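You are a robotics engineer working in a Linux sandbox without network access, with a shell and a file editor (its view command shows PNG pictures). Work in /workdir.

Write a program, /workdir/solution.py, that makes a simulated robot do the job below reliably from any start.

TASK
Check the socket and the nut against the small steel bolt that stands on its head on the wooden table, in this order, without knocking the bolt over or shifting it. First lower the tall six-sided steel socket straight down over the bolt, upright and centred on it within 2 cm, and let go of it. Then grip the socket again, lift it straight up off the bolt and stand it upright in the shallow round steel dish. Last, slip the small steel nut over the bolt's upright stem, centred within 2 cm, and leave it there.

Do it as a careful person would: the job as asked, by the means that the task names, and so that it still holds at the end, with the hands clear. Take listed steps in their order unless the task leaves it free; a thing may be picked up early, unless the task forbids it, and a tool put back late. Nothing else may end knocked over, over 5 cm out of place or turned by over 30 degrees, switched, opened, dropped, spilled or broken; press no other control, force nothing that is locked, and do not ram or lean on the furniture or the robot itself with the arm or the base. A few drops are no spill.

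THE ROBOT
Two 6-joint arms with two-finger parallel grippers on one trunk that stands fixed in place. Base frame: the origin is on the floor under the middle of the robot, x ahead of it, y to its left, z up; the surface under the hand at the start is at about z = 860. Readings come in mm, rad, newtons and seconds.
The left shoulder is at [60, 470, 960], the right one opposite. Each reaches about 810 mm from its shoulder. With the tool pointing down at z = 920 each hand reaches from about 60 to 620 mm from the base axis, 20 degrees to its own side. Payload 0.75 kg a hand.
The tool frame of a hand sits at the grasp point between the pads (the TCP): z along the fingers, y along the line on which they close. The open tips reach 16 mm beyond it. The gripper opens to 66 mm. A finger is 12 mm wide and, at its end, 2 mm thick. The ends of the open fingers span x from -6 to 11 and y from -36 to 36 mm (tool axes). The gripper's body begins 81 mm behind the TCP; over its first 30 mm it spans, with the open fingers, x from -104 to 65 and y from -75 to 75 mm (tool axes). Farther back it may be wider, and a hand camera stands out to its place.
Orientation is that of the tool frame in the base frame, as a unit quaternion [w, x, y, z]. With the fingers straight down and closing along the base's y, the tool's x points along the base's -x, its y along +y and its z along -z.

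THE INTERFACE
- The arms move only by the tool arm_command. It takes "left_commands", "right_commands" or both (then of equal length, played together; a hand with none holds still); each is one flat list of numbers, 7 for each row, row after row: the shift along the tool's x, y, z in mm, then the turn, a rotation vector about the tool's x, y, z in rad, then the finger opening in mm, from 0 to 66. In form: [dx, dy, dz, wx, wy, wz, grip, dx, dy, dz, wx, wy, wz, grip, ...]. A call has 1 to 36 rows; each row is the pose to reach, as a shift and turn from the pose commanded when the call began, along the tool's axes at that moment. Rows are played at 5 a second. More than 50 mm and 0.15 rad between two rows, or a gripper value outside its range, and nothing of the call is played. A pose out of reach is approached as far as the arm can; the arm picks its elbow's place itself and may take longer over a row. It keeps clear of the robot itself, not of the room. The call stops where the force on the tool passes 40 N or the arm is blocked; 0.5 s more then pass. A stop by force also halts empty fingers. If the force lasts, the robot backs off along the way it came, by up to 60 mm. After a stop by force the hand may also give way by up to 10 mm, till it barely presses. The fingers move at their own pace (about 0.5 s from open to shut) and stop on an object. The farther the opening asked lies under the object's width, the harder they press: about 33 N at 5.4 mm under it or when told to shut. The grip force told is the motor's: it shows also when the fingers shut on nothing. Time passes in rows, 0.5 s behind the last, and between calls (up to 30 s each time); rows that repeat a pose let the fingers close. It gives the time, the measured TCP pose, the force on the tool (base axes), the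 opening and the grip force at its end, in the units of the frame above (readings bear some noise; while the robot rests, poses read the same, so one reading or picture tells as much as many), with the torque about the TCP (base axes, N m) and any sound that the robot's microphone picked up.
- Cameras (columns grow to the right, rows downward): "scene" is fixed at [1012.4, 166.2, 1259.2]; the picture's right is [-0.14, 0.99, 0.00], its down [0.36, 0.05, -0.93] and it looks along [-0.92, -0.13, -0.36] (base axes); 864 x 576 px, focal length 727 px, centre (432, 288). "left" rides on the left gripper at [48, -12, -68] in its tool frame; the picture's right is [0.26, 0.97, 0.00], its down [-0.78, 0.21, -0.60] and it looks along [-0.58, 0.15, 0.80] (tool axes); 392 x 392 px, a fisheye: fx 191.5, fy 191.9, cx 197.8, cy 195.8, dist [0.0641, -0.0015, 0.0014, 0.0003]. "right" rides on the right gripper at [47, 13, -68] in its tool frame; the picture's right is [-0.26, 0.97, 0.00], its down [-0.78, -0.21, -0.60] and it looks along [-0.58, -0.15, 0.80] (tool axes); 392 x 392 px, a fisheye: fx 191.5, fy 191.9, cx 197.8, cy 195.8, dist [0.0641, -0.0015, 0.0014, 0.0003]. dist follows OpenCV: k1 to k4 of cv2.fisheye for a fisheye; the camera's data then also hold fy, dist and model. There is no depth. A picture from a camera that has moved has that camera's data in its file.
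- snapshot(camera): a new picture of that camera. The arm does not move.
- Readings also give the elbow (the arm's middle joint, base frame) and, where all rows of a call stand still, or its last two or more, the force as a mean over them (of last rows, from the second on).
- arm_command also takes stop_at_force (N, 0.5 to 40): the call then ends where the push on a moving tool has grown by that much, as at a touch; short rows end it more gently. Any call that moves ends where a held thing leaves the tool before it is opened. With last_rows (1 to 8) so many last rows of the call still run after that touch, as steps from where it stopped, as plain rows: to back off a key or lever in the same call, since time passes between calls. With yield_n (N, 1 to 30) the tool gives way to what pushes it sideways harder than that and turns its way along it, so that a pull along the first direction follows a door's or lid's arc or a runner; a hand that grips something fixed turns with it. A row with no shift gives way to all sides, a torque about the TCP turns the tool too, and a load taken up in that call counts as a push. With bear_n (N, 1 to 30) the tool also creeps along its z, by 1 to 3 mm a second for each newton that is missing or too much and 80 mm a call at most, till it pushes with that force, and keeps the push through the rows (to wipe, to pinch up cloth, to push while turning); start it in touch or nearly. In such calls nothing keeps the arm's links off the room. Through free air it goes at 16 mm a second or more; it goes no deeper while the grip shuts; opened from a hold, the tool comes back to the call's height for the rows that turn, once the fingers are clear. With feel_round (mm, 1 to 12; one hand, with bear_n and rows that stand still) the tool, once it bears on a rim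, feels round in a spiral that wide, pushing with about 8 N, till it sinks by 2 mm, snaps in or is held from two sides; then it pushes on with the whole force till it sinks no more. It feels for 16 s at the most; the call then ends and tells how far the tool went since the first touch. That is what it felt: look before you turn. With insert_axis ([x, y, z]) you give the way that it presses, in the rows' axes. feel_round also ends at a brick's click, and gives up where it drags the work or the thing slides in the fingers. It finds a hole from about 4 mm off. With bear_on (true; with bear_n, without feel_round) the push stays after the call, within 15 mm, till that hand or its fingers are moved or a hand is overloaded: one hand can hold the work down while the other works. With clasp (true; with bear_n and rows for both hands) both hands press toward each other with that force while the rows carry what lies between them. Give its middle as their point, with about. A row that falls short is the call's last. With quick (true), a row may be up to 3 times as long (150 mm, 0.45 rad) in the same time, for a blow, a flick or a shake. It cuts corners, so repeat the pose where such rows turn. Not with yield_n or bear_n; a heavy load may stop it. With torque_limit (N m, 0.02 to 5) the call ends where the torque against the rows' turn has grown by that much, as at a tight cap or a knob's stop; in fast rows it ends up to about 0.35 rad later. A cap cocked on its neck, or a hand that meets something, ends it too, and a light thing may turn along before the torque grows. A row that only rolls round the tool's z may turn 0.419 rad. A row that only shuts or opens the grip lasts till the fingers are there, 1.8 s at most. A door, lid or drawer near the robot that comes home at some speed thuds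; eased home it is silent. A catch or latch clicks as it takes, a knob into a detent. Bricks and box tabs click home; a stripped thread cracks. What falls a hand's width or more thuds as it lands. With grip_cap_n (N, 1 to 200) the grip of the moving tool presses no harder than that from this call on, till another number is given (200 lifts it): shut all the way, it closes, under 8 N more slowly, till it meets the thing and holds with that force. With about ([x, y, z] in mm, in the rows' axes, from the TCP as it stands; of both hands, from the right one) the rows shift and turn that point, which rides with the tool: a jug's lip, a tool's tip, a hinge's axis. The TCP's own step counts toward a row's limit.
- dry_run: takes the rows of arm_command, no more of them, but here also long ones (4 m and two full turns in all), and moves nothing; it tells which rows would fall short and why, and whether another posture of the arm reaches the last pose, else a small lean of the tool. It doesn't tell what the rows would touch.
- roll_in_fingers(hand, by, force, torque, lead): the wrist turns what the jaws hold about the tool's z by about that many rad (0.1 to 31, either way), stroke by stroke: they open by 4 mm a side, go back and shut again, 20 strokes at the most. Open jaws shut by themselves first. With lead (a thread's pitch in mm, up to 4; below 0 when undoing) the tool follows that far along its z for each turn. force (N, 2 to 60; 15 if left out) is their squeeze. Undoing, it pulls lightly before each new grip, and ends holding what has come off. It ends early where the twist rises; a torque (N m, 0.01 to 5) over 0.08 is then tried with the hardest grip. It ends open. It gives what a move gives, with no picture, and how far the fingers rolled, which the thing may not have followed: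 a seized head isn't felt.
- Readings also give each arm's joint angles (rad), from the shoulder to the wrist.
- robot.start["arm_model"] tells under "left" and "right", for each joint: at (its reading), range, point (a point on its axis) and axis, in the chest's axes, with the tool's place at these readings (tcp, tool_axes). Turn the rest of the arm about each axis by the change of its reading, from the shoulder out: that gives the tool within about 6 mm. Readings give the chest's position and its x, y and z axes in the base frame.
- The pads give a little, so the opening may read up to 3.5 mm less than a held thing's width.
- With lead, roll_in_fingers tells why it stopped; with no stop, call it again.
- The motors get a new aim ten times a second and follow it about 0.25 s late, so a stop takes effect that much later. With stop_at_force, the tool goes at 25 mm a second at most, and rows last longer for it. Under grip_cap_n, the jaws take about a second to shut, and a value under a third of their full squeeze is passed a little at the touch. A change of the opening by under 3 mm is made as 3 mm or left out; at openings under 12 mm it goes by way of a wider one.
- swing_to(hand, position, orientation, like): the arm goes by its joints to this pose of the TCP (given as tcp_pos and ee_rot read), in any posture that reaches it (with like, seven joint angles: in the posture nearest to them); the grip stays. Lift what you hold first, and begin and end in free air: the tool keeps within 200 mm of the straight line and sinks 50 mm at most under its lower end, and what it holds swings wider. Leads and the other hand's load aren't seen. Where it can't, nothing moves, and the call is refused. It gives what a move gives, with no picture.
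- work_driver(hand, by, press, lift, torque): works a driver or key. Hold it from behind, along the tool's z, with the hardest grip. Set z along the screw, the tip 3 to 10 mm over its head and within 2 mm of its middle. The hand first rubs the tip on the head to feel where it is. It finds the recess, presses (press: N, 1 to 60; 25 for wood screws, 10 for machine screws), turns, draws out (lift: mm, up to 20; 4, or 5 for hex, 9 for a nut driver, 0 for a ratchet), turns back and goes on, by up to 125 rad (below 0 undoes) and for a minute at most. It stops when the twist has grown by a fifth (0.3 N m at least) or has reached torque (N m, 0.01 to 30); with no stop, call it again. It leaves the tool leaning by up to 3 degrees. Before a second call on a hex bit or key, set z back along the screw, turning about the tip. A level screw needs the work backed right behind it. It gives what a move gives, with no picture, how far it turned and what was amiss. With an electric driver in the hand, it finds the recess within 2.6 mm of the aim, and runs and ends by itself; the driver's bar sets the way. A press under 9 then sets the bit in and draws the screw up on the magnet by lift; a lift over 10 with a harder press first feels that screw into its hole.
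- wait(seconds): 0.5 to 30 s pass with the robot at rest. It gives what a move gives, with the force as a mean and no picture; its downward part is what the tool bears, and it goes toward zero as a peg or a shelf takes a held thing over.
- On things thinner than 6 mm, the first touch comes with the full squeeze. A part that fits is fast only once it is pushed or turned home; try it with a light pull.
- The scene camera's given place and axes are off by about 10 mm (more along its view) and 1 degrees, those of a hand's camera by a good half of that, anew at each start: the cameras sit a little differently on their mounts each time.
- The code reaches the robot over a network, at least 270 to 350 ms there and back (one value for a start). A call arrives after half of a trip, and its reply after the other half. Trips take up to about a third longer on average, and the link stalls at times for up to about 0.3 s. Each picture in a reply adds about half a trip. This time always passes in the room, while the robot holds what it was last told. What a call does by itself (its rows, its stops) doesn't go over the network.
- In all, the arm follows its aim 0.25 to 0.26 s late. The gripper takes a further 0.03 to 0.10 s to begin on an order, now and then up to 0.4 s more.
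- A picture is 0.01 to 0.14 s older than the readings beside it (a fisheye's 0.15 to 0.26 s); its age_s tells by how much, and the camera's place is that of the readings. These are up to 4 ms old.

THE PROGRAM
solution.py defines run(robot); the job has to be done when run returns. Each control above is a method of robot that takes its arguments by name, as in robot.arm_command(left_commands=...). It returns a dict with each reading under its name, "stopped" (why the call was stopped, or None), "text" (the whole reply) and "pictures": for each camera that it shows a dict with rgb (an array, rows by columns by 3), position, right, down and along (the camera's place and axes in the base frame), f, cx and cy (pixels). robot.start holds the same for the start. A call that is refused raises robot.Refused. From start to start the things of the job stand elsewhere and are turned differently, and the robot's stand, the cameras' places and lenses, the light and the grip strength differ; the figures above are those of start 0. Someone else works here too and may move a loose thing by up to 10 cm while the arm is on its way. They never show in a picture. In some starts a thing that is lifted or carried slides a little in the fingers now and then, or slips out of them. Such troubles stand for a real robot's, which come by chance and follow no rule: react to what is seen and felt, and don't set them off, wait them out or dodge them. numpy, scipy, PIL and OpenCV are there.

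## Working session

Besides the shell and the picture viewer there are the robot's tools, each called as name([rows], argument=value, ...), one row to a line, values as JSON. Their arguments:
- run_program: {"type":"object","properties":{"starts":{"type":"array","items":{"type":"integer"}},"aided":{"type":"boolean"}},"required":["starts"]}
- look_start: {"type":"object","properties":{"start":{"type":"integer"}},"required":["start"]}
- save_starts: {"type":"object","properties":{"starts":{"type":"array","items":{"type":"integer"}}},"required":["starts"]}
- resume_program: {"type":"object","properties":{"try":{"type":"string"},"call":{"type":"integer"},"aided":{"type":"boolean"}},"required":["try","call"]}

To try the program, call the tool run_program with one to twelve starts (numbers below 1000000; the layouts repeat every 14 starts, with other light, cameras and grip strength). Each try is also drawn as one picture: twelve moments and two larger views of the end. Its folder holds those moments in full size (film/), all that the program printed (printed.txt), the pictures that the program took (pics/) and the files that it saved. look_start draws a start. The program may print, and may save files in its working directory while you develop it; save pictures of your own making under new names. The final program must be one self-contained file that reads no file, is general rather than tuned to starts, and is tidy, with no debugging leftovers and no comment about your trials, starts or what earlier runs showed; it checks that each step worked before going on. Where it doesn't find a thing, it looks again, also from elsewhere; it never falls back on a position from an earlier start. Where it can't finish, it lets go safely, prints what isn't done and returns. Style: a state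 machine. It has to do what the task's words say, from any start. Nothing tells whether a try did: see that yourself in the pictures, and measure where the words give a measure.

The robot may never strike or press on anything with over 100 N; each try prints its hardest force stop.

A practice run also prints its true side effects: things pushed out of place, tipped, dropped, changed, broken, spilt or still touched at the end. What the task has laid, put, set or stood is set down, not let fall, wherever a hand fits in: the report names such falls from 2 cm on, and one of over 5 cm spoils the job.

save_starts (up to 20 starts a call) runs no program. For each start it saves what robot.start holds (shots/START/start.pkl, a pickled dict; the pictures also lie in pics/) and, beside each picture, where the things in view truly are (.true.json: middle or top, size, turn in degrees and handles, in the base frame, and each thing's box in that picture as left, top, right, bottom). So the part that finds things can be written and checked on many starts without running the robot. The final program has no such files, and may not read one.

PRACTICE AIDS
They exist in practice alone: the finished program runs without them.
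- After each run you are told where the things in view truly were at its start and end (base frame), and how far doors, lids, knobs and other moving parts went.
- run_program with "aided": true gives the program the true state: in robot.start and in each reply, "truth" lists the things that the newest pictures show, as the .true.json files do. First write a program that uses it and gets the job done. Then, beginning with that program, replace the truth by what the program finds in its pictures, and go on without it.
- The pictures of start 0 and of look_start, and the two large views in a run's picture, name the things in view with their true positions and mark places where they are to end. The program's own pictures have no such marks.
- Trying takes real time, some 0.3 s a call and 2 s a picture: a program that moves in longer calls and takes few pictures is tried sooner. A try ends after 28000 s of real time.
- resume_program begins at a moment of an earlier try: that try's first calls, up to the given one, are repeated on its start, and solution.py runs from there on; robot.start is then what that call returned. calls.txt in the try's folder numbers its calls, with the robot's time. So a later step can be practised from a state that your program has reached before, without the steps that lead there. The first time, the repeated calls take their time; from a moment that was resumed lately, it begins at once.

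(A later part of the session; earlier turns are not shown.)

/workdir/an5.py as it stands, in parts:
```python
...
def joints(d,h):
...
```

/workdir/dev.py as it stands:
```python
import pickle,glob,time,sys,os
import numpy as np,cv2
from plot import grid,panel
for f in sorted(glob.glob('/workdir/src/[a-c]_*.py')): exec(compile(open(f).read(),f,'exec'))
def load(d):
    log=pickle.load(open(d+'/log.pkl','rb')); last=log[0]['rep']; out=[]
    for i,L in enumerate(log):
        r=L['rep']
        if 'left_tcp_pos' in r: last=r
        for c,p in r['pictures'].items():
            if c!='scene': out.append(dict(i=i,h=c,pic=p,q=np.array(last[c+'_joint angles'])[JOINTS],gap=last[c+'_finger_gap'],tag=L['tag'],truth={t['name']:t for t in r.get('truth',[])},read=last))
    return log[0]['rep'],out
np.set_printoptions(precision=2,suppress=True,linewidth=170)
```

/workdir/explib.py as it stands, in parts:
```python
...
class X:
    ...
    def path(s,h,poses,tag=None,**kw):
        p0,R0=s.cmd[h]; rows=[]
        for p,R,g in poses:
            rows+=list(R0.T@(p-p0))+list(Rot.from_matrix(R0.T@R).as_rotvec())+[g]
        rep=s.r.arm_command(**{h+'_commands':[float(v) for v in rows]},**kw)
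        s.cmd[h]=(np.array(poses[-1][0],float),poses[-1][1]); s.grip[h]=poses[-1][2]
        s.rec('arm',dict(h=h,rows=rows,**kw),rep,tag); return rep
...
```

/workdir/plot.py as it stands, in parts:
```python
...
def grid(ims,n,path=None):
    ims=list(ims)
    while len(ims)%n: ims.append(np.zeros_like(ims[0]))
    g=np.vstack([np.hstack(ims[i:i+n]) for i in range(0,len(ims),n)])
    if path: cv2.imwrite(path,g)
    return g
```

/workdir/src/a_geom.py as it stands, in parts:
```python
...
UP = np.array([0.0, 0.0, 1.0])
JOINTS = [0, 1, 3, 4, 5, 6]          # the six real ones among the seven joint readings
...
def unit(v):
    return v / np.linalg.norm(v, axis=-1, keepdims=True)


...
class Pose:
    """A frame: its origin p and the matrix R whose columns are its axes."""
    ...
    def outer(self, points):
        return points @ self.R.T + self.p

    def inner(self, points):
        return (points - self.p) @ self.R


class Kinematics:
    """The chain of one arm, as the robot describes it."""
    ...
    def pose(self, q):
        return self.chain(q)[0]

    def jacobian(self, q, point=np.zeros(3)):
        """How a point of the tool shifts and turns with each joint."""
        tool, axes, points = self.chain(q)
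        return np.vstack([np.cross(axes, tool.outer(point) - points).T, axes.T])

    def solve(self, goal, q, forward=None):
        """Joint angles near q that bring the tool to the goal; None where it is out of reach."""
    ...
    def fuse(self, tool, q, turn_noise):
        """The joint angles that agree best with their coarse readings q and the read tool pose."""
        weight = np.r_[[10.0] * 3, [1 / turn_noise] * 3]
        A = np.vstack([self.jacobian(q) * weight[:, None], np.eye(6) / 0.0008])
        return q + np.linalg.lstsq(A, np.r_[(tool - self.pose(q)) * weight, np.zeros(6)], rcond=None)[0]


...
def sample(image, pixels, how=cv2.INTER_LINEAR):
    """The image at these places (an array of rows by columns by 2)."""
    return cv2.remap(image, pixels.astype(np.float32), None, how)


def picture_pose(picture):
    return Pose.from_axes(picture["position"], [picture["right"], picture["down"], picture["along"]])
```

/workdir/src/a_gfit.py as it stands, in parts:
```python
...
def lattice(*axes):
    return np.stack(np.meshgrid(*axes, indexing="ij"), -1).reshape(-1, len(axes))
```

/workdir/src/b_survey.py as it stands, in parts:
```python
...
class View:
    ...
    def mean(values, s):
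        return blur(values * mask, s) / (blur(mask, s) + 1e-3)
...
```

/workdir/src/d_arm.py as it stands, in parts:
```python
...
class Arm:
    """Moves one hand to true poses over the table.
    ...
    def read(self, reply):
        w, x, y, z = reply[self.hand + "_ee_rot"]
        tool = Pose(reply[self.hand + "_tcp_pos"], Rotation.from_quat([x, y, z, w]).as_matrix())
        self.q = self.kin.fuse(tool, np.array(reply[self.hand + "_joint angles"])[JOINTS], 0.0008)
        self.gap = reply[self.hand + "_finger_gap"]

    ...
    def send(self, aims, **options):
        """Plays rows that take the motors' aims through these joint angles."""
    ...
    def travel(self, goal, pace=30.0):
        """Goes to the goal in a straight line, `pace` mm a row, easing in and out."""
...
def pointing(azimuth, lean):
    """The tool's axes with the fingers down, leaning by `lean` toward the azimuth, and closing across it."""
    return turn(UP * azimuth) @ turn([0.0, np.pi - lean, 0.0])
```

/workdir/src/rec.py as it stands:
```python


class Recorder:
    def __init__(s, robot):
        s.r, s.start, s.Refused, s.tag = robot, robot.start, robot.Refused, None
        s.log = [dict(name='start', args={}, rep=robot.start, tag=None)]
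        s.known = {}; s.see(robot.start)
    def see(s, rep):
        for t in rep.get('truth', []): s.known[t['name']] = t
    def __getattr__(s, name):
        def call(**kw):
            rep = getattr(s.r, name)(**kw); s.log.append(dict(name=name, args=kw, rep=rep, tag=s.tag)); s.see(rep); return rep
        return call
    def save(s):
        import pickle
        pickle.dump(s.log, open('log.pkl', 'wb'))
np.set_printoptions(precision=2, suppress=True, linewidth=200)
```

```bash
cd /workdir && cat exp9.py; wc -l runs/009_start0/printed.txt; python3 - <<'E'
import pickle
log=pickle.load(open('runs/010_start1/log.pkl','rb'))
print(log[30]['rep']['text']); print(log[30]['rep'].keys())
E
```

```text
def run(robot):
    x=X(robot); h='left'; K=Kin(robot.start,h); rng=np.random.default_rng(1)
    def w(t,tag=None):
        rep=robot.wait(seconds=t); x.rec('wait',{},rep,tag)
    try:
        p=np.array([380,20,960.]); R=tool_R(azim(h,p),np.radians(25)); az=azim(h,p); d=np.array([np.cos(az),np.sin(az),0])
        x.move(h,p,R); w(3); w(3); w(3)
        for k in range(5): x.move(h,hold=5)
        w(3); w(3)
        for k in range(8): x.move(h,x.cmd[h][0]+0.1*d,hold=5)
        for k in range(4):
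            x.move(h,x.cmd[h][0]+d*(8 if k%2 else -8),hold=0); x.move(h,hold=5); w(3); w(10); w(20)
    finally: x.save()
0 runs/009_start0/printed.txt
time_s: 49.8
left_tcp_pos: [342.6, 87.4, 978.7]
left_ee_rot: [0.036, 0.453, 0.891, -0.017]
left_force: [-3.0, 5.0, -0.1]
left_mean force: [-2.15, 4.17, 1.07]
left_moment: [-0.32, -0.22, -0.04]
left_finger_gap: 66.0
left_grasp_force: 0.0
left_joint angles: [0.935, 0.365, 0.0, 1.344, -0.002, 1.354, -0.005]
left_elbow: [157.3, 339.0, 1219.0]
right_tcp_pos: [198.4, -333.9, 1132.3]
right_ee_rot: [0.101, -0.386, 0.916, 0.044]
right_force: [0.7, -1.0, -0.6]
right_mean force: [0.15, 0.17, -0.36]
right_moment: [-0.06, -0.01, -0.02]
right_finger_gap: 66.0
right_grasp_force: 0.1
right_joint angles: [0.766, -0.651, 0.0, 1.908, 0.01, 1.667, -0.03]
right_elbow: [-37.2, -563.1, 1234.9]
left joints allow a turn about the tool's z of: [2.967, -2.967]
chest position: [-0.0, -0.2, 959.9]
chest axes: [[1.0, 0.0, 0.0], [0.0, 1.0, 0.0], [0.0, 0.0, 1.0]]
dict_keys(['stopped', 'text', 'time_s', 'left_tcp_pos', 'left_ee_rot', 'left_force', 'left_mean force', 'left_moment', 'left_finger_gap', 'left_grasp_force', 'left_joint angles', 'left_elbow', 'right_tcp_pos', 'right_ee_rot', 'right_force', 'right_mean force', 'right_moment', 'right_finger_gap', 'right_grasp_force', 'right_joint angles', 'right_elbow', "left joints allow a turn about the tool's z of", 'chest position', 'chest axes', 'truth', 'pictures'])
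```

```bash
cd /workdir && python3 - <<'E'
from an5 import *
log=pickle.load(open('runs/009_start0/log.pkl','rb')); h='left'; K=Kinematics(log[0]['rep'],h)
np.set_printoptions(formatter={'float':lambda x:'%5.1f'%x})
q0=None
for L in log[1:]:
    r=L['rep']; w,x,y,z=r[h+'_ee_rot']; q=K.fuse(Pose(r[h+'_tcp_pos'],Rotation.from_quat([x,y,z,w]).as_matrix()),np.array(r[h+'_joint angles'])[JOINTS],0.0008)
    aim=K.solve(Pose(*L['cmd'][h]),q); q0=q if q0 is None else q0
    d=unit((K.pose(q).p-K.shoulder)*[1,1,0]); B=np.array([d,np.cross(UP,d),UP]); F=np.array(r.get(h+'_mean force',r[h+'_force'])); M=np.array(r[h+'_moment'])
    print(L['name'][:3],'%5.1f'%r['time_s'],'q',(q-q0)*1e3,'aim-q',(aim-q)*1e3,'F',B@F,'M*10',B@M*10)
E
```

```text
arm   2.7 q [  0.0   0.0   0.0   0.0   0.0   0.0] aim-q [  1.6   0.9   0.4   0.1 -12.9  -2.0] F [-17.7  -0.2  -2.2] M*10 [  0.6   4.7   0.3]
wai   6.6 q [ -0.0   1.2  -3.6   0.5  -2.1  -3.5] aim-q [  1.6  -0.3   3.9  -0.4 -10.7   1.5] F [-15.0  -0.1  -1.0] M*10 [ -0.1   4.1   0.0]
wai  10.5 q [  0.3   2.5  -6.1   0.5  -2.9  -3.9] aim-q [  1.2  -1.6   6.4  -0.4 -10.0   1.9] F [-11.0  -0.1   0.1] M*10 [ -0.1   2.9   0.5]
wai  14.3 q [  0.4   3.4  -7.0   0.1  -4.5  -3.9] aim-q [  1.2  -2.5   7.4   0.0  -8.4   1.8] F [ -8.3  -0.1   0.5] M*10 [ -0.5   2.2   0.3]
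arm  16.4 q [  0.3   3.9  -7.7   0.1  -4.4  -3.9] aim-q [  1.2  -3.0   8.1   0.0  -8.5   1.9] F [ -6.9  -0.2   0.9] M*10 [  0.0   2.1   0.5]
arm  18.5 q [ -0.0   5.3  -9.6  -0.0  -4.5  -4.0] aim-q [  1.6  -4.4  10.0   0.1  -8.5   2.0] F [ -6.2  -0.0   1.1] M*10 [ -0.1   1.9   0.3]
arm  20.6 q [  0.1   5.6  -9.7   0.0  -4.6  -4.0] aim-q [  1.5  -4.7  10.1   0.1  -8.3   2.0] F [ -5.5  -0.2   1.0] M*10 [ -0.1   1.6   0.2]
arm  22.7 q [  0.0   6.0  -9.9   0.0  -4.9  -4.0] aim-q [  1.5  -5.1  10.3   0.1  -8.0   2.0] F [ -4.9   0.0   1.3] M*10 [  0.3   1.3   0.1]
arm  24.8 q [  0.1   6.5 -10.2   0.0  -5.0  -4.0] aim-q [  1.4  -5.6  10.6   0.1  -7.9   1.9] F [ -4.6  -0.1   1.1] M*10 [ -0.1   1.6   0.4]
wai  28.7 q [  0.1   6.2  -8.9   0.0  -6.0  -4.0] aim-q [  1.5  -5.3   9.3   0.1  -6.9   2.0] F [ -3.9  -0.2   1.0] M*10 [  0.1   1.3   0.5]
wai  32.6 q [  0.1   6.6  -8.8   0.0  -6.2  -4.0] aim-q [  1.5  -5.7   9.2   0.1  -6.7   2.0] F [ -3.6   0.0   0.9] M*10 [  0.3   0.9   0.4]
arm  34.7 q [  0.1   6.8  -8.7   0.0  -6.3  -4.0] aim-q [  1.5  -5.5   8.6   0.1  -6.4   2.0] F [ -3.4  -0.2   0.8] M*10 [  0.2   0.7   0.2]
arm  36.7 q [  0.2   7.4  -8.8   0.0  -6.2  -3.9] aim-q [  1.4  -5.8   8.1   0.0  -6.3   1.9] F [  6.9   0.3   3.8] M*10 [ -0.5   2.3   0.2]
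arm  38.8 q [  0.4   7.6  -7.6   0.2  -6.4  -4.7] aim-q [  1.2  -5.6   6.3  -0.1  -5.9   2.6] F [  5.3   0.5   2.9] M*10 [ -0.8   1.7   0.5]
arm  40.9 q [  0.7   7.3  -7.0   0.3  -6.2  -4.6] aim-q [  0.9  -5.0   5.1  -0.2  -5.9   2.5] F [  4.4   0.1   2.3] M*10 [ -0.4   1.2   0.0]
arm  42.9 q [  0.9   7.0  -5.9  -0.4  -6.5  -4.4] aim-q [  0.7  -4.4   3.6   0.5  -5.3   2.4] F [  2.8   0.3   2.0] M*10 [ -0.4   1.0   0.0]
arm  45.0 q [  1.0   7.3  -6.1  -0.4  -6.7  -4.4] aim-q [  0.6  -4.3   3.1   0.5  -5.0   2.4] F [ -4.2   0.1  -1.0] M*10 [ -0.1  -1.2   0.5]
arm  47.1 q [  1.1   7.7  -7.0  -0.4  -6.1  -4.4] aim-q [  0.5  -4.3   3.5   0.5  -5.4   2.3] F [ -3.7   0.2  -0.8] M*10 [ -0.2  -1.2   0.5]
arm  49.2 q [  0.9   7.5  -7.3   0.3  -6.4  -4.5] aim-q [  0.7  -3.9   3.3  -0.2  -4.9   2.5] F [ -8.3  -0.4  -2.4] M*10 [  0.3  -2.5   0.1]
arm  50.3 q [  0.4   8.0  23.1   0.3 -14.8  -4.6] aim-q [  1.1 -31.5  16.2  -0.2 -12.6   2.6] F [ 20.1   0.1   2.0] M*10 [  0.1   4.7   0.3]
arm  52.3 q [  0.6   6.9  29.4  -0.4 -18.5  -4.5] aim-q [  0.9 -30.5   9.9   0.5  -8.9   2.5] F [ 21.2  -0.2   0.9] M*10 [  0.3   4.3   0.3]
wai  56.2 q [  0.5   5.1  31.1  -0.4 -18.4  -4.5] aim-q [  1.0 -28.6   8.2   0.5  -9.0   2.5] F [ 17.7  -0.0  -0.2] M*10 [  0.1   3.4   0.4]
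wai  67.1 q [  0.5   0.1  34.3  -0.1 -20.6  -4.6] aim-q [  1.0 -23.7   5.0   0.1  -6.8   2.6] F [ 12.0  -0.2  -1.2] M*10 [ -0.3   1.3   0.2]
wai  87.9 q [  0.1  -6.4  35.2   0.1 -21.3  -5.5] aim-q [  1.5 -17.1   4.1   0.0  -6.1   3.5] F [  6.8   0.0  -1.5] M*10 [ -0.1   0.2   0.0]
arm  89.0 q [  0.5  -2.0  -2.1  -0.1  -7.9  -4.2] aim-q [  1.1   5.7  -1.9   0.1  -3.4   2.2] F [-19.8  -0.4  -4.8] M*10 [  0.3  -4.1   0.2]
arm  91.1 q [  0.3   0.5  -7.5  -0.1  -5.0  -4.3] aim-q [  1.3   3.1   3.5   0.2  -6.2   2.3] F [-18.6  -0.4  -4.2] M*10 [  0.3  -4.0  -0.2]
wai  95.0 q [  0.0   1.5 -10.3  -0.2  -4.0  -4.4] aim-q [  1.5   2.1   6.3   0.2  -7.2   2.4] F [-14.7  -0.3  -2.7] M*10 [  0.1  -3.4   0.3]
wai 105.8 q [ -0.2   4.4 -13.5  -0.2  -2.5  -4.5] aim-q [  1.8  -0.7   9.4   0.3  -8.7   2.5] F [ -8.8  -0.3  -0.7] M*10 [  0.2  -1.8   0.3]
wai 126.7 q [ -0.7   7.4 -14.8   0.4  -0.6  -6.3] aim-q [  2.3  -3.8  10.8  -0.3 -10.6   4.3] F [ -4.3  -0.2   0.4] M*10 [  0.2  -0.5   0.3]
arm 127.8 q [ -1.2   7.5  27.6   1.1 -16.8  -6.8] aim-q [  2.7 -31.0  11.7  -1.0 -10.6   4.8] F [ 22.2  -0.8   1.8] M*10 [  0.1   4.7  -0.1]
arm 129.8 q [ -1.0   6.6  29.3   1.1 -17.1  -6.8] aim-q [  2.6 -30.1  10.0  -1.1 -10.3   4.7] F [ 18.8   0.4   0.2] M*10 [ -0.4   3.5   0.2]
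wai 133.7 q [ -0.1   4.8  31.1  -0.1 -18.2  -5.9] aim-q [  1.6 -28.3   8.2   0.1  -9.2   3.9] F [ 15.8   0.4  -0.5] M*10 [ -0.5   2.8  -0.1]
wai 144.6 q [  0.4  -0.4  33.9  -0.1 -20.2  -6.1] aim-q [  1.1 -23.1   5.4   0.2  -7.2   4.1] F [ 11.2   0.2  -1.4] M*10 [ -0.4   1.4   0.0]
wai 165.5 q [  0.4  -6.4  34.3   0.6 -20.6  -6.2] aim-q [  1.2 -17.1   5.0  -0.5  -6.8   4.2] F [  6.6   0.0  -1.5] M*10 [  0.2   0.4  -0.1]
arm 166.5 q [  0.6  -3.5  -0.2   0.2  -8.1  -6.1] aim-q [  1.0   7.2  -3.8  -0.1  -3.1   4.1] F [-19.4   0.3  -4.7] M*10 [  0.5  -4.5   0.2]
arm 168.6 q [  0.5  -2.2  -3.7   0.2  -6.3  -6.1] aim-q [  1.0   5.9  -0.3  -0.1  -5.0   4.1] F [-18.6  -0.1  -4.1] M*10 [ -0.1  -4.1   0.0]
wai 172.5 q [  0.8  -1.7  -5.3   0.2  -6.1  -6.1] aim-q [  0.8   5.3   1.3  -0.1  -5.2   4.0] F [-14.4  -0.1  -2.6] M*10 [ -0.2  -3.0   0.2]
wai 183.4 q [  0.6   1.0  -8.8   0.2  -4.4  -6.1] aim-q [  0.9   2.7   4.8  -0.1  -6.9   4.1] F [ -8.8  -0.0  -0.7] M*10 [  0.0  -1.7  -0.2]
wai 204.2 q [ -0.1   5.1 -11.0   0.0  -2.3  -6.4] aim-q [  1.7  -1.4   7.0   0.1  -8.9   4.4] F [ -4.1  -0.0   0.4] M*10 [  0.2  -0.5   0.0]
```

```bash
cd /workdir
cat > exp11.py <<'E'
def run(robot):
    robot=Recorder(robot)
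    try: go(robot)
    finally: robot.save()
def go(robot):
    a=Arm(robot,'left'); rng=np.random.default_rng(0)
    p=np.array([380,20,960.]); d=p-a.kin.shoulder
    a.travel(Pose(p,pointing(np.arctan2(d[1],d[0]),0.45))); robot.wait(seconds=25); a.read(robot.wait(seconds=25)); q0=a.aim.copy()
    S=np.array([1.5,4,3,0.8,1.5,1])/1000
    robot.tag='A'
    for k in range(22): a.send([q0+rng.uniform(-1,1,6)*S]*5)
    robot.tag='B'
    for k in range(22):
        q=q0+rng.uniform(-1,1,6)*S
        a.send([q+np.array([1,0,0,0,0,0])*3e-5*(-1)**i for i in range(8)]+[q]*5)
    for k in range(22):
        q=q0+rng.uniform(-1,1,6)*S; P=a.kin.pose(q); x,y,z,w=Rotation.from_matrix(P.R).as_quat()
        robot.tag=None
        r=robot.swing_to(hand='left',position=P.p.tolist(),orientation=[w,x,y,z],like=np.insert(q,2,0).tolist())
        if k==0: print(r['text'][:300])
        robot.tag='C'; robot.wait(seconds=0.8)
E
cat src/a_geom.py src/a_gfit.py src/b_survey.py src/d_arm.py src/rec.py exp11.py > solution.py
```

```text
(no output)
```

run_program(starts=[0], aided=true)

```text
start 0: the program ran to its end; ended at 235 s after 91 calls; force stops 0; side effects: none; picture: runs/011_start0/film.png
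truly, at the start (base frame, mm): deep plug socket middle [301.0, 215.0, 892.0], turned -7.0 degrees; bolt middle [346.0, -11.0, 876.0], turned -15.0 degrees; parts dish middle [477.0, 74.0, 873.0], turned -150.0 degrees; nut middle [255.0, -118.0, 865.0], turned -74.0 degrees; mixing cup middle [300.0, -250.0, 911.0], turned -90.0 degrees; two-cycle oil bottle cap middle [500.0, -250.0, 1004.0], turned -90.0 degrees; two-cycle oil bottle middle [500.0, -250.0, 935.0], turned -90.0 degrees; shop rag middle [302.0, -322.0, 865.0], its own corners [[343.0, -308.0, 861.0], [337.0, -305.0, 862.0], [327.0, -303.0, 861.0], [333.0, -273.0, 865.0]], 33% lying open; stir stick middle [240.0, -380.0, 863.0], turned -90.0 degrees; rubber stamp middle [620.0, 250.0, 899.0], turned -180.0 degrees; coolant overflow tank middle [610.0, -130.0, 920.0], turned -90.0 degrees; service card middle [600.0, 350.0, 861.0], turned -180.0 degrees; mixing fuel bottle cap middle [450.0, -460.0, 1004.0], turned -90.0 degrees
truly, at the end (base frame, mm): deep plug socket middle [301.0, 215.0, 892.0], turned -7.0 degrees; bolt middle [346.0, -11.0, 876.0], turned -15.0 degrees; parts dish middle [477.0, 74.0, 873.0], turned -150.0 degrees; nut middle [255.0, -118.0, 865.0], turned -74.0 degrees; mixing cup middle [300.0, -250.0, 911.0], turned -90.0 degrees; coolant overflow tank middle [610.0, -130.0, 920.0], turned -90.0 degrees; two-cycle oil bottle middle [500.0, -250.0, 935.0], turned -90.0 degrees; two-cycle oil bottle cap middle [500.0, -250.0, 1004.0], turned -90.0 degrees; shop rag middle [302.0, -322.0, 865.0], its own corners [[343.0, -308.0, 861.0], [337.0, -305.0, 862.0], [327.0, -303.0, 861.0], [333.0, -273.0, 865.0]], 33% lying open; rubber stamp middle [620.0, 250.0, 899.0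], turned -180.0 degrees; stir stick middle [240.0, -380.0, 863.0], turned -90.0 degrees; service card middle [600.0, 350.0, 861.0], turned -180.0 degrees; mixing fuel bottle cap middle [450.0, -460.0, 1004.0], turned -90.0 degrees
time_s: 175.3
left_tcp_pos: [379.6, 21.3, 958.8]
left_ee_rot: [0.196, 0.447, 0.867, -0.099]
left_force: [4.5, -4.2, 6.8]
left_moment: [0.33, 0.3, -0.02]
left_finger_gap: 66.0
left_grasp_force: 0.0
left_joint angles: [0.953, 0.41, 0.0, 1.405, -0.005, 0.885, 0.003]
left_elbow: [161.0, 328.0, 1211.9]
r
```

```bash
cd /workdir && python3 - <<'E'
from an5 import *
K,O=joints('runs/011_start0','left'); np.set_printoptions(formatter={'float':lambda x:'%5.1f'%x})
d=unit((K.pose(O[-1]['q']).p-K.shoulder)*[1,1,0]); B=np.array([d,np.cross(UP,d),UP])
for tag in 'ABC':
    o=[x for x in O if x['tag']==tag]; E=np.array([(x['aim']-x['q'])*1e3 for x in o]); F=np.array([np.r_[B@x['F'],B@x['M']*10] for x in o]); Q=np.array([x['q'] for x in o])*1e3
    A=np.c_[E,np.ones(len(E))]; c=np.linalg.lstsq(A,F,rcond=None)[0]; R=F-A@c
    print(tag,'F mean',F.mean(0),'std',F.std(0),'resid',R.std(0),'q std',Q.std(0),'E mean',E.mean(0)); print(c.T[:3]); print(R[:,0],'dt',o[5]['t']-o[4]['t'])
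E
```

```text
A F mean [ -1.3  -0.1  -0.5   0.1   0.6   0.0] std [  7.5   0.4   2.7   0.6   3.0   0.3] resid [  3.7   0.2   1.3   0.4   2.2   0.2] q std [  0.3   0.4   2.6   2.2   2.0   2.2] E mean [  0.2  -6.1   0.0   2.4  -3.9  -2.9]
[[ -1.2  -1.6   1.6  -0.7   3.6  -0.4   3.8]
 [  0.2   0.0   0.0   0.1   0.0   0.0  -0.3]
 [ -0.4  -0.3   0.7  -0.2   1.3  -0.1   3.1]]
[  3.4   4.5   1.0  -1.7   3.4   0.0  -2.4  -1.1   1.8   0.8   1.0  -3.9   7.0   1.0  -0.2  -6.6  -3.5   6.1   3.3  -3.2  -6.8  -3.9] dt 1.8999999999999915
B F mean [  0.8   0.1   0.3   0.0   0.5   0.0] std [  5.3   0.4   2.1   0.6   2.6   0.2] resid [  3.7   0.2   1.4   0.4   2.1   0.2] q std [  0.5   0.5   1.4   2.6   1.7   4.2] E mean [  0.5  -5.6   0.3   0.6  -3.8   1.1]
[[  0.8  -0.2   0.5  -0.3   1.8  -0.1   6.5]
 [  0.2   0.0  -0.1   0.2   0.0   0.0  -0.0]
 [  0.6   0.2   0.3  -0.0   0.6   0.0   3.3]]
[  1.2  -1.4   0.9  -0.6   1.8  -0.2  -3.6   4.8   4.8   2.9   0.4  -3.7  -4.3  -0.7   9.5  -4.7  -0.2   1.1   1.1   0.6  -8.5  -1.2] dt 3.5999999999999943
C F mean [ -3.4  -0.1   1.3   0.2   0.8  -0.0] std [  7.1   0.4   3.4   0.5   3.3   0.2] resid [  2.7   0.2   1.2   0.3   1.8   0.1] q std [  0.3   3.1   1.8   2.6   2.5   2.5] E mean [ -0.2 -11.6  -5.5   0.2  -3.5  -3.1]
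[[  0.8  -0.1   2.1   1.0   2.4   1.0  18.1]
 [  0.2   0.0   0.0   0.1  -0.0   0.0   0.5]
 [  0.2   0.3   0.9   0.4   0.9   0.4  13.9]]
[  0.2  -0.8   0.7   0.1  -1.6   5.0  -1.2  -5.0  -0.6  -0.3  -1.7  -4.5  -0.6   4.2  -1.4  -1.0   2.7  -0.9   3.3  -2.5   5.9   0.1] dt 2.6999999999999886
```

```bash
cd /workdir
python3 - <<'E'
from an5 import *
np.set_printoptions(formatter={'float':lambda x:'%6.2f'%x})
pts=[]
for d in sorted(glob.glob('runs/*')):
    if not os.path.exists(d+'/log.pkl'): continue
    log=pickle.load(open(d+'/log.pkl','rb'))
    for h in('left','right'):
        K=Kinematics(log[0]['rep'],h); o=[]
        for L in log:
            r=L['rep']
            if h+'_force' in r and (L['name'] in('arm','arm_command')) :
                q=np.array(r[h+'_joint angles'])[JOINTS]; Ji=np.linalg.inv(K.jacobian(q)*np.r_[[1e-3]*3,[1]*3][:,None]).T
                o.append((q[2],np.linalg.norm(r[h+'_force']),np.linalg.norm(Ji[:3,2])))
        if len(o)>15: pts.append(np.array(o).T)
P=np.hstack(pts)
for a in np.arange(0.4,2.2,0.15):
    m=(P[0]>a)&(P[0]<=a+0.15)
    if m.any(): print('q2 %.2f n %3d Fmax %.1f F90 %.1f gain %.1f'%(a,m.sum(),P[1][m].max(),np.percentile(P[1][m],90),P[2][m].mean()))
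K,O=joints('runs/011_start0','left'); print(np.linalg.inv(K.jacobian(O[-1]['q'])*np.r_[[1e-3]*3,[1]*3][:,None]).T[:3])
for z in (880,910,950,990):
    s=''
    for r in (480,520,560,600,640,680):
        for l in np.arange(0,60,1.):
            q=K.solve(Pose([60+r*.6,470-r*.8,z],pointing(np.arctan2(-.8,.6),np.radians(l))),O[-1]['q'])
            if q is not None and q[2]>1.0: break
        s+='  r%d lean %2d q4 %.2f'%(r,l,q[4] if q is not None else 9)
    print(z,s)
E
```

```text
q2 0.40 n   6 Fmax 37.9 F90 37.7 gain 19.2
q2 0.55 n  51 Fmax 38.2 F90 30.1 gain 16.6
q2 0.70 n  21 Fmax 32.3 F90 31.8 gain 11.7
q2 0.85 n  12 Fmax 29.7 F90 29.6 gain 9.6
q2 1.00 n 241 Fmax 31.2 F90 14.7 gain 8.2
q2 1.15 n 106 Fmax 27.2 F90 24.7 gain 6.7
q2 1.30 n 185 Fmax 27.9 F90 18.6 gain 5.9
q2 1.45 n  83 Fmax 20.0 F90 18.3 gain 5.5
q2 1.60 n   8 Fmax 19.0 F90 18.1 gain 4.9
q2 1.75 n  56 Fmax 18.0 F90 12.8 gain 4.5
q2 1.90 n 323 Fmax 18.8 F90 6.7 gain 4.4
q2 2.05 n   3 Fmax 15.0 F90 13.7 gain 4.0
[[ -1.75   1.96  -3.15   0.94   1.19  -2.18]
 [ -1.24  -2.75   4.43   0.67  -1.68  -1.55]
 [ -0.00  -0.89  -2.02   0.00   2.91  -0.00]]Traceback (most recent call last):
  File "<stdin>", line 24, in <module>
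NameError: name 'pointing' is not defined
```

```bash
cd /workdir && sed -i 's/\[a-c\]_/[a-d]_/' dev.py && python3 - <<'E'
from an5 import *
K,O=joints('runs/011_start0','left')
for z in (880,910,950,990):
    s=''
    for r in (350,480,520,560,600,640,680):
        for l in np.arange(0,60,1.):
            q=K.solve(Pose([60+r*.6,470-r*.8,z],pointing(np.arctan2(-.8,.6),np.radians(l))),O[-1]['q'])
            if q is not None and q[2]>0.95: break
        s+=' | r%d lean %2d q4 %.2f'%(r,l,q[4] if q is not None else 9)
    print(z,s)
E
```

```text
880  | r350 lean  0 q4 0.97 | r480 lean  0 q4 1.19 | r520 lean  0 q4 1.30 | r560 lean  3 q4 1.35 | r600 lean 15 q4 1.12 | r640 lean 26 q4 0.91 | r680 lean 38 q4 0.66
910  | r350 lean  0 q4 1.07 | r480 lean  0 q4 1.28 | r520 lean  0 q4 1.38 | r560 lean  5 q4 1.37 | r600 lean 16 q4 1.17 | r640 lean 28 q4 0.92 | r680 lean 40 q4 0.67
950  | r350 lean  0 q4 1.20 | r480 lean  0 q4 1.39 | r520 lean  0 q4 1.50 | r560 lean  9 q4 1.36 | r600 lean 20 q4 1.15 | r640 lean 31 q4 0.93 | r680 lean 43 q4 0.67
990  | r350 lean  0 q4 1.33 | r480 lean  0 q4 1.51 | r520 lean  2 q4 1.57 | r560 lean 13 q4 1.37 | r600 lean 24 q4 1.15 | r640 lean 35 q4 0.92 | r680 lean 46 q4 0.69
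```

```bash
cd /workdir && python3 - <<'E'
from dev import *
import json
body=lattice(np.linspace(-104,65,9),np.linspace(-75,75,8),[-81.]); cam=lattice([35,50,65.],[-25,0,25.],[-55.,-75]); fing=lattice([-20,25.],[-65,65.],[-55.])
H=np.vstack([body,cam,fing])
for n in range(14):
    T={}
    for f in glob.glob(f'shots/{n}/pics/*.true.json'):
        for t in json.load(open(f))['things']: T[t['name']]=t
    nut=np.array(T['nut']['centre']); b=np.array(T['bolt']['centre']); sh=np.array([60,470 if n==9 else -470,960.])
    obs=[(k,np.array(t['centre']),max(t['size'][:2])/2,t['centre'][2]+t['size'][2]/2) for k,t in T.items() if k in('mixing cup','coolant overflow tank','two-cycle oil bottle','rubber stamp')]
    r=np.linalg.norm((b-sh)[:2]); lean=np.radians(np.clip((r-535)*0.3,0,45)); az=np.arctan2(*(nut-sh)[1::-1]); s=''
    for da in (-90,-60,-30,0,30,60,90):
        R=pointing(az+np.radians(da),lean); P=(H-[4,0,11])@R.T+nut
        s+=' %4d'%min(np.hypot(np.maximum(np.linalg.norm(P[:,:2]-c[:2],axis=1)-rr,0),np.maximum(P[:,2]-top,0)).min() for k,c,rr,top in obs)
    print(n,'lean %2d'%np.degrees(lean),'cup-nut',(np.array(T['mixing cup']['centre'])-nut)[:2] if 'mixing cup' in T else None,'clear',s)
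E
```

```text
0 lean  1 cup-nut [  45. -132.] clear     0   15   19    0   27   30    1
1 lean 26 cup-nut [   0. -196.] clear    72   79   48   37   57   33   57
2 lean 10 cup-nut [-41. -89.] clear     0    0    0    0    0    0    0
3 lean 14 cup-nut [  58. -137.] clear    20   22   32    6   10   24    0
4 lean  2 cup-nut [  -8. -116.] clear     0    0    0    0    8    1    0
5 lean 22 cup-nut [-52. -96.] clear     6    0    0    0    0    0    0
6 lean 45 cup-nut [ -82. -186.] clear    98   82   39   42   49   32   63
7 lean 14 cup-nut [ -21. -162.] clear    32   46   20   22   39   15   28
8 lean 15 cup-nut [ -11. -207.] clear    68   90   65   57   82   58   63
9 lean  0 cup-nut [  40. -268.] clear   131   97  119  102  110  152  137
10 lean  0 cup-nut [  37. -200.] clear    47   85   71   70   99   83   64
11 lean 22 cup-nut [  74. -146.] clear    39   44   43    8   21   26    3
12 lean  0 cup-nut [ 44. -76.] clear     0    0    0    0    0    0    0
13 lean  5 cup-nut [ -65. -184.] clear    65   69   51   70   81   53   64
```

```bash
cd /workdir && python3 - <<'E'
from dev import *
C=[]
for n in range(20):
    st=pickle.load(open(f'shots/{n}/start.pkl','rb')); pic=st['pictures']['scene']; cam=picture_pose(pic)
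    for h in('left','right'):
        T=Kinematics(st,h).tool; c=T.outer(np.array([0,0,-80.])); X=cam.inner(c); uv=X[:2]/X[2]*pic['f']+[pic['cx'],pic['cy']]
        if 60<uv[0]<800 and 50<uv[1]<520: C.append((n,h,unit(T.inner(cam.p)-[0,0,-80]),X[2],pic,T,cam))
side=sorted(C,key=lambda c:-abs(c[2][1]))[:3]; front=sorted(C,key=lambda c:-abs(c[2][0]))[:1]+sorted(C,key=lambda c:-c[2][0])[:2]
ims=[]
for k,(n,h,d,dist,pic,T,cam) in enumerate(side+front):
    print(n,h,d,dist); s=np.arange(-125,125,0.5); U,Z=np.meshgrid(s,s-85); P=np.dstack([U,0*U,Z] if k<3 else [0*U,U,Z])
    X=cam.inner(T.outer(P)); im=sample(np.asarray(pic['rgb']),X[...,:2]/X[...,2:]*pic['f']+[pic['cx'],pic['cy']],cv2.INTER_CUBIC); im=(255*(im/255.)**0.55).astype(np.uint8)[...,::-1].copy()
    for u in range(-100,101,50):
        for z in range(-200,41,50): cv2.drawMarker(im,(int((u+125)*2),int((z+210)*2)),(0,255,0) if u or z else (0,0,255),cv2.MARKER_CROSS,7)
    ims.append(im)
grid(ims,3,'pics/a.png')
E
```

```text
11 right [-0.31  0.95 -0.04] 953.8235244176022
3 right [-0.25  0.94 -0.22] 887.8629793191054
15 left [-0.32 -0.94 -0.13] 794.994602072197
0 left [-0.99 -0.02 -0.12] 679.0104678999867
10 left [0.92 0.4  0.04] 700.223454341175
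16 right [ 0.87 -0.46 -0.16] 664.8265538454345
```

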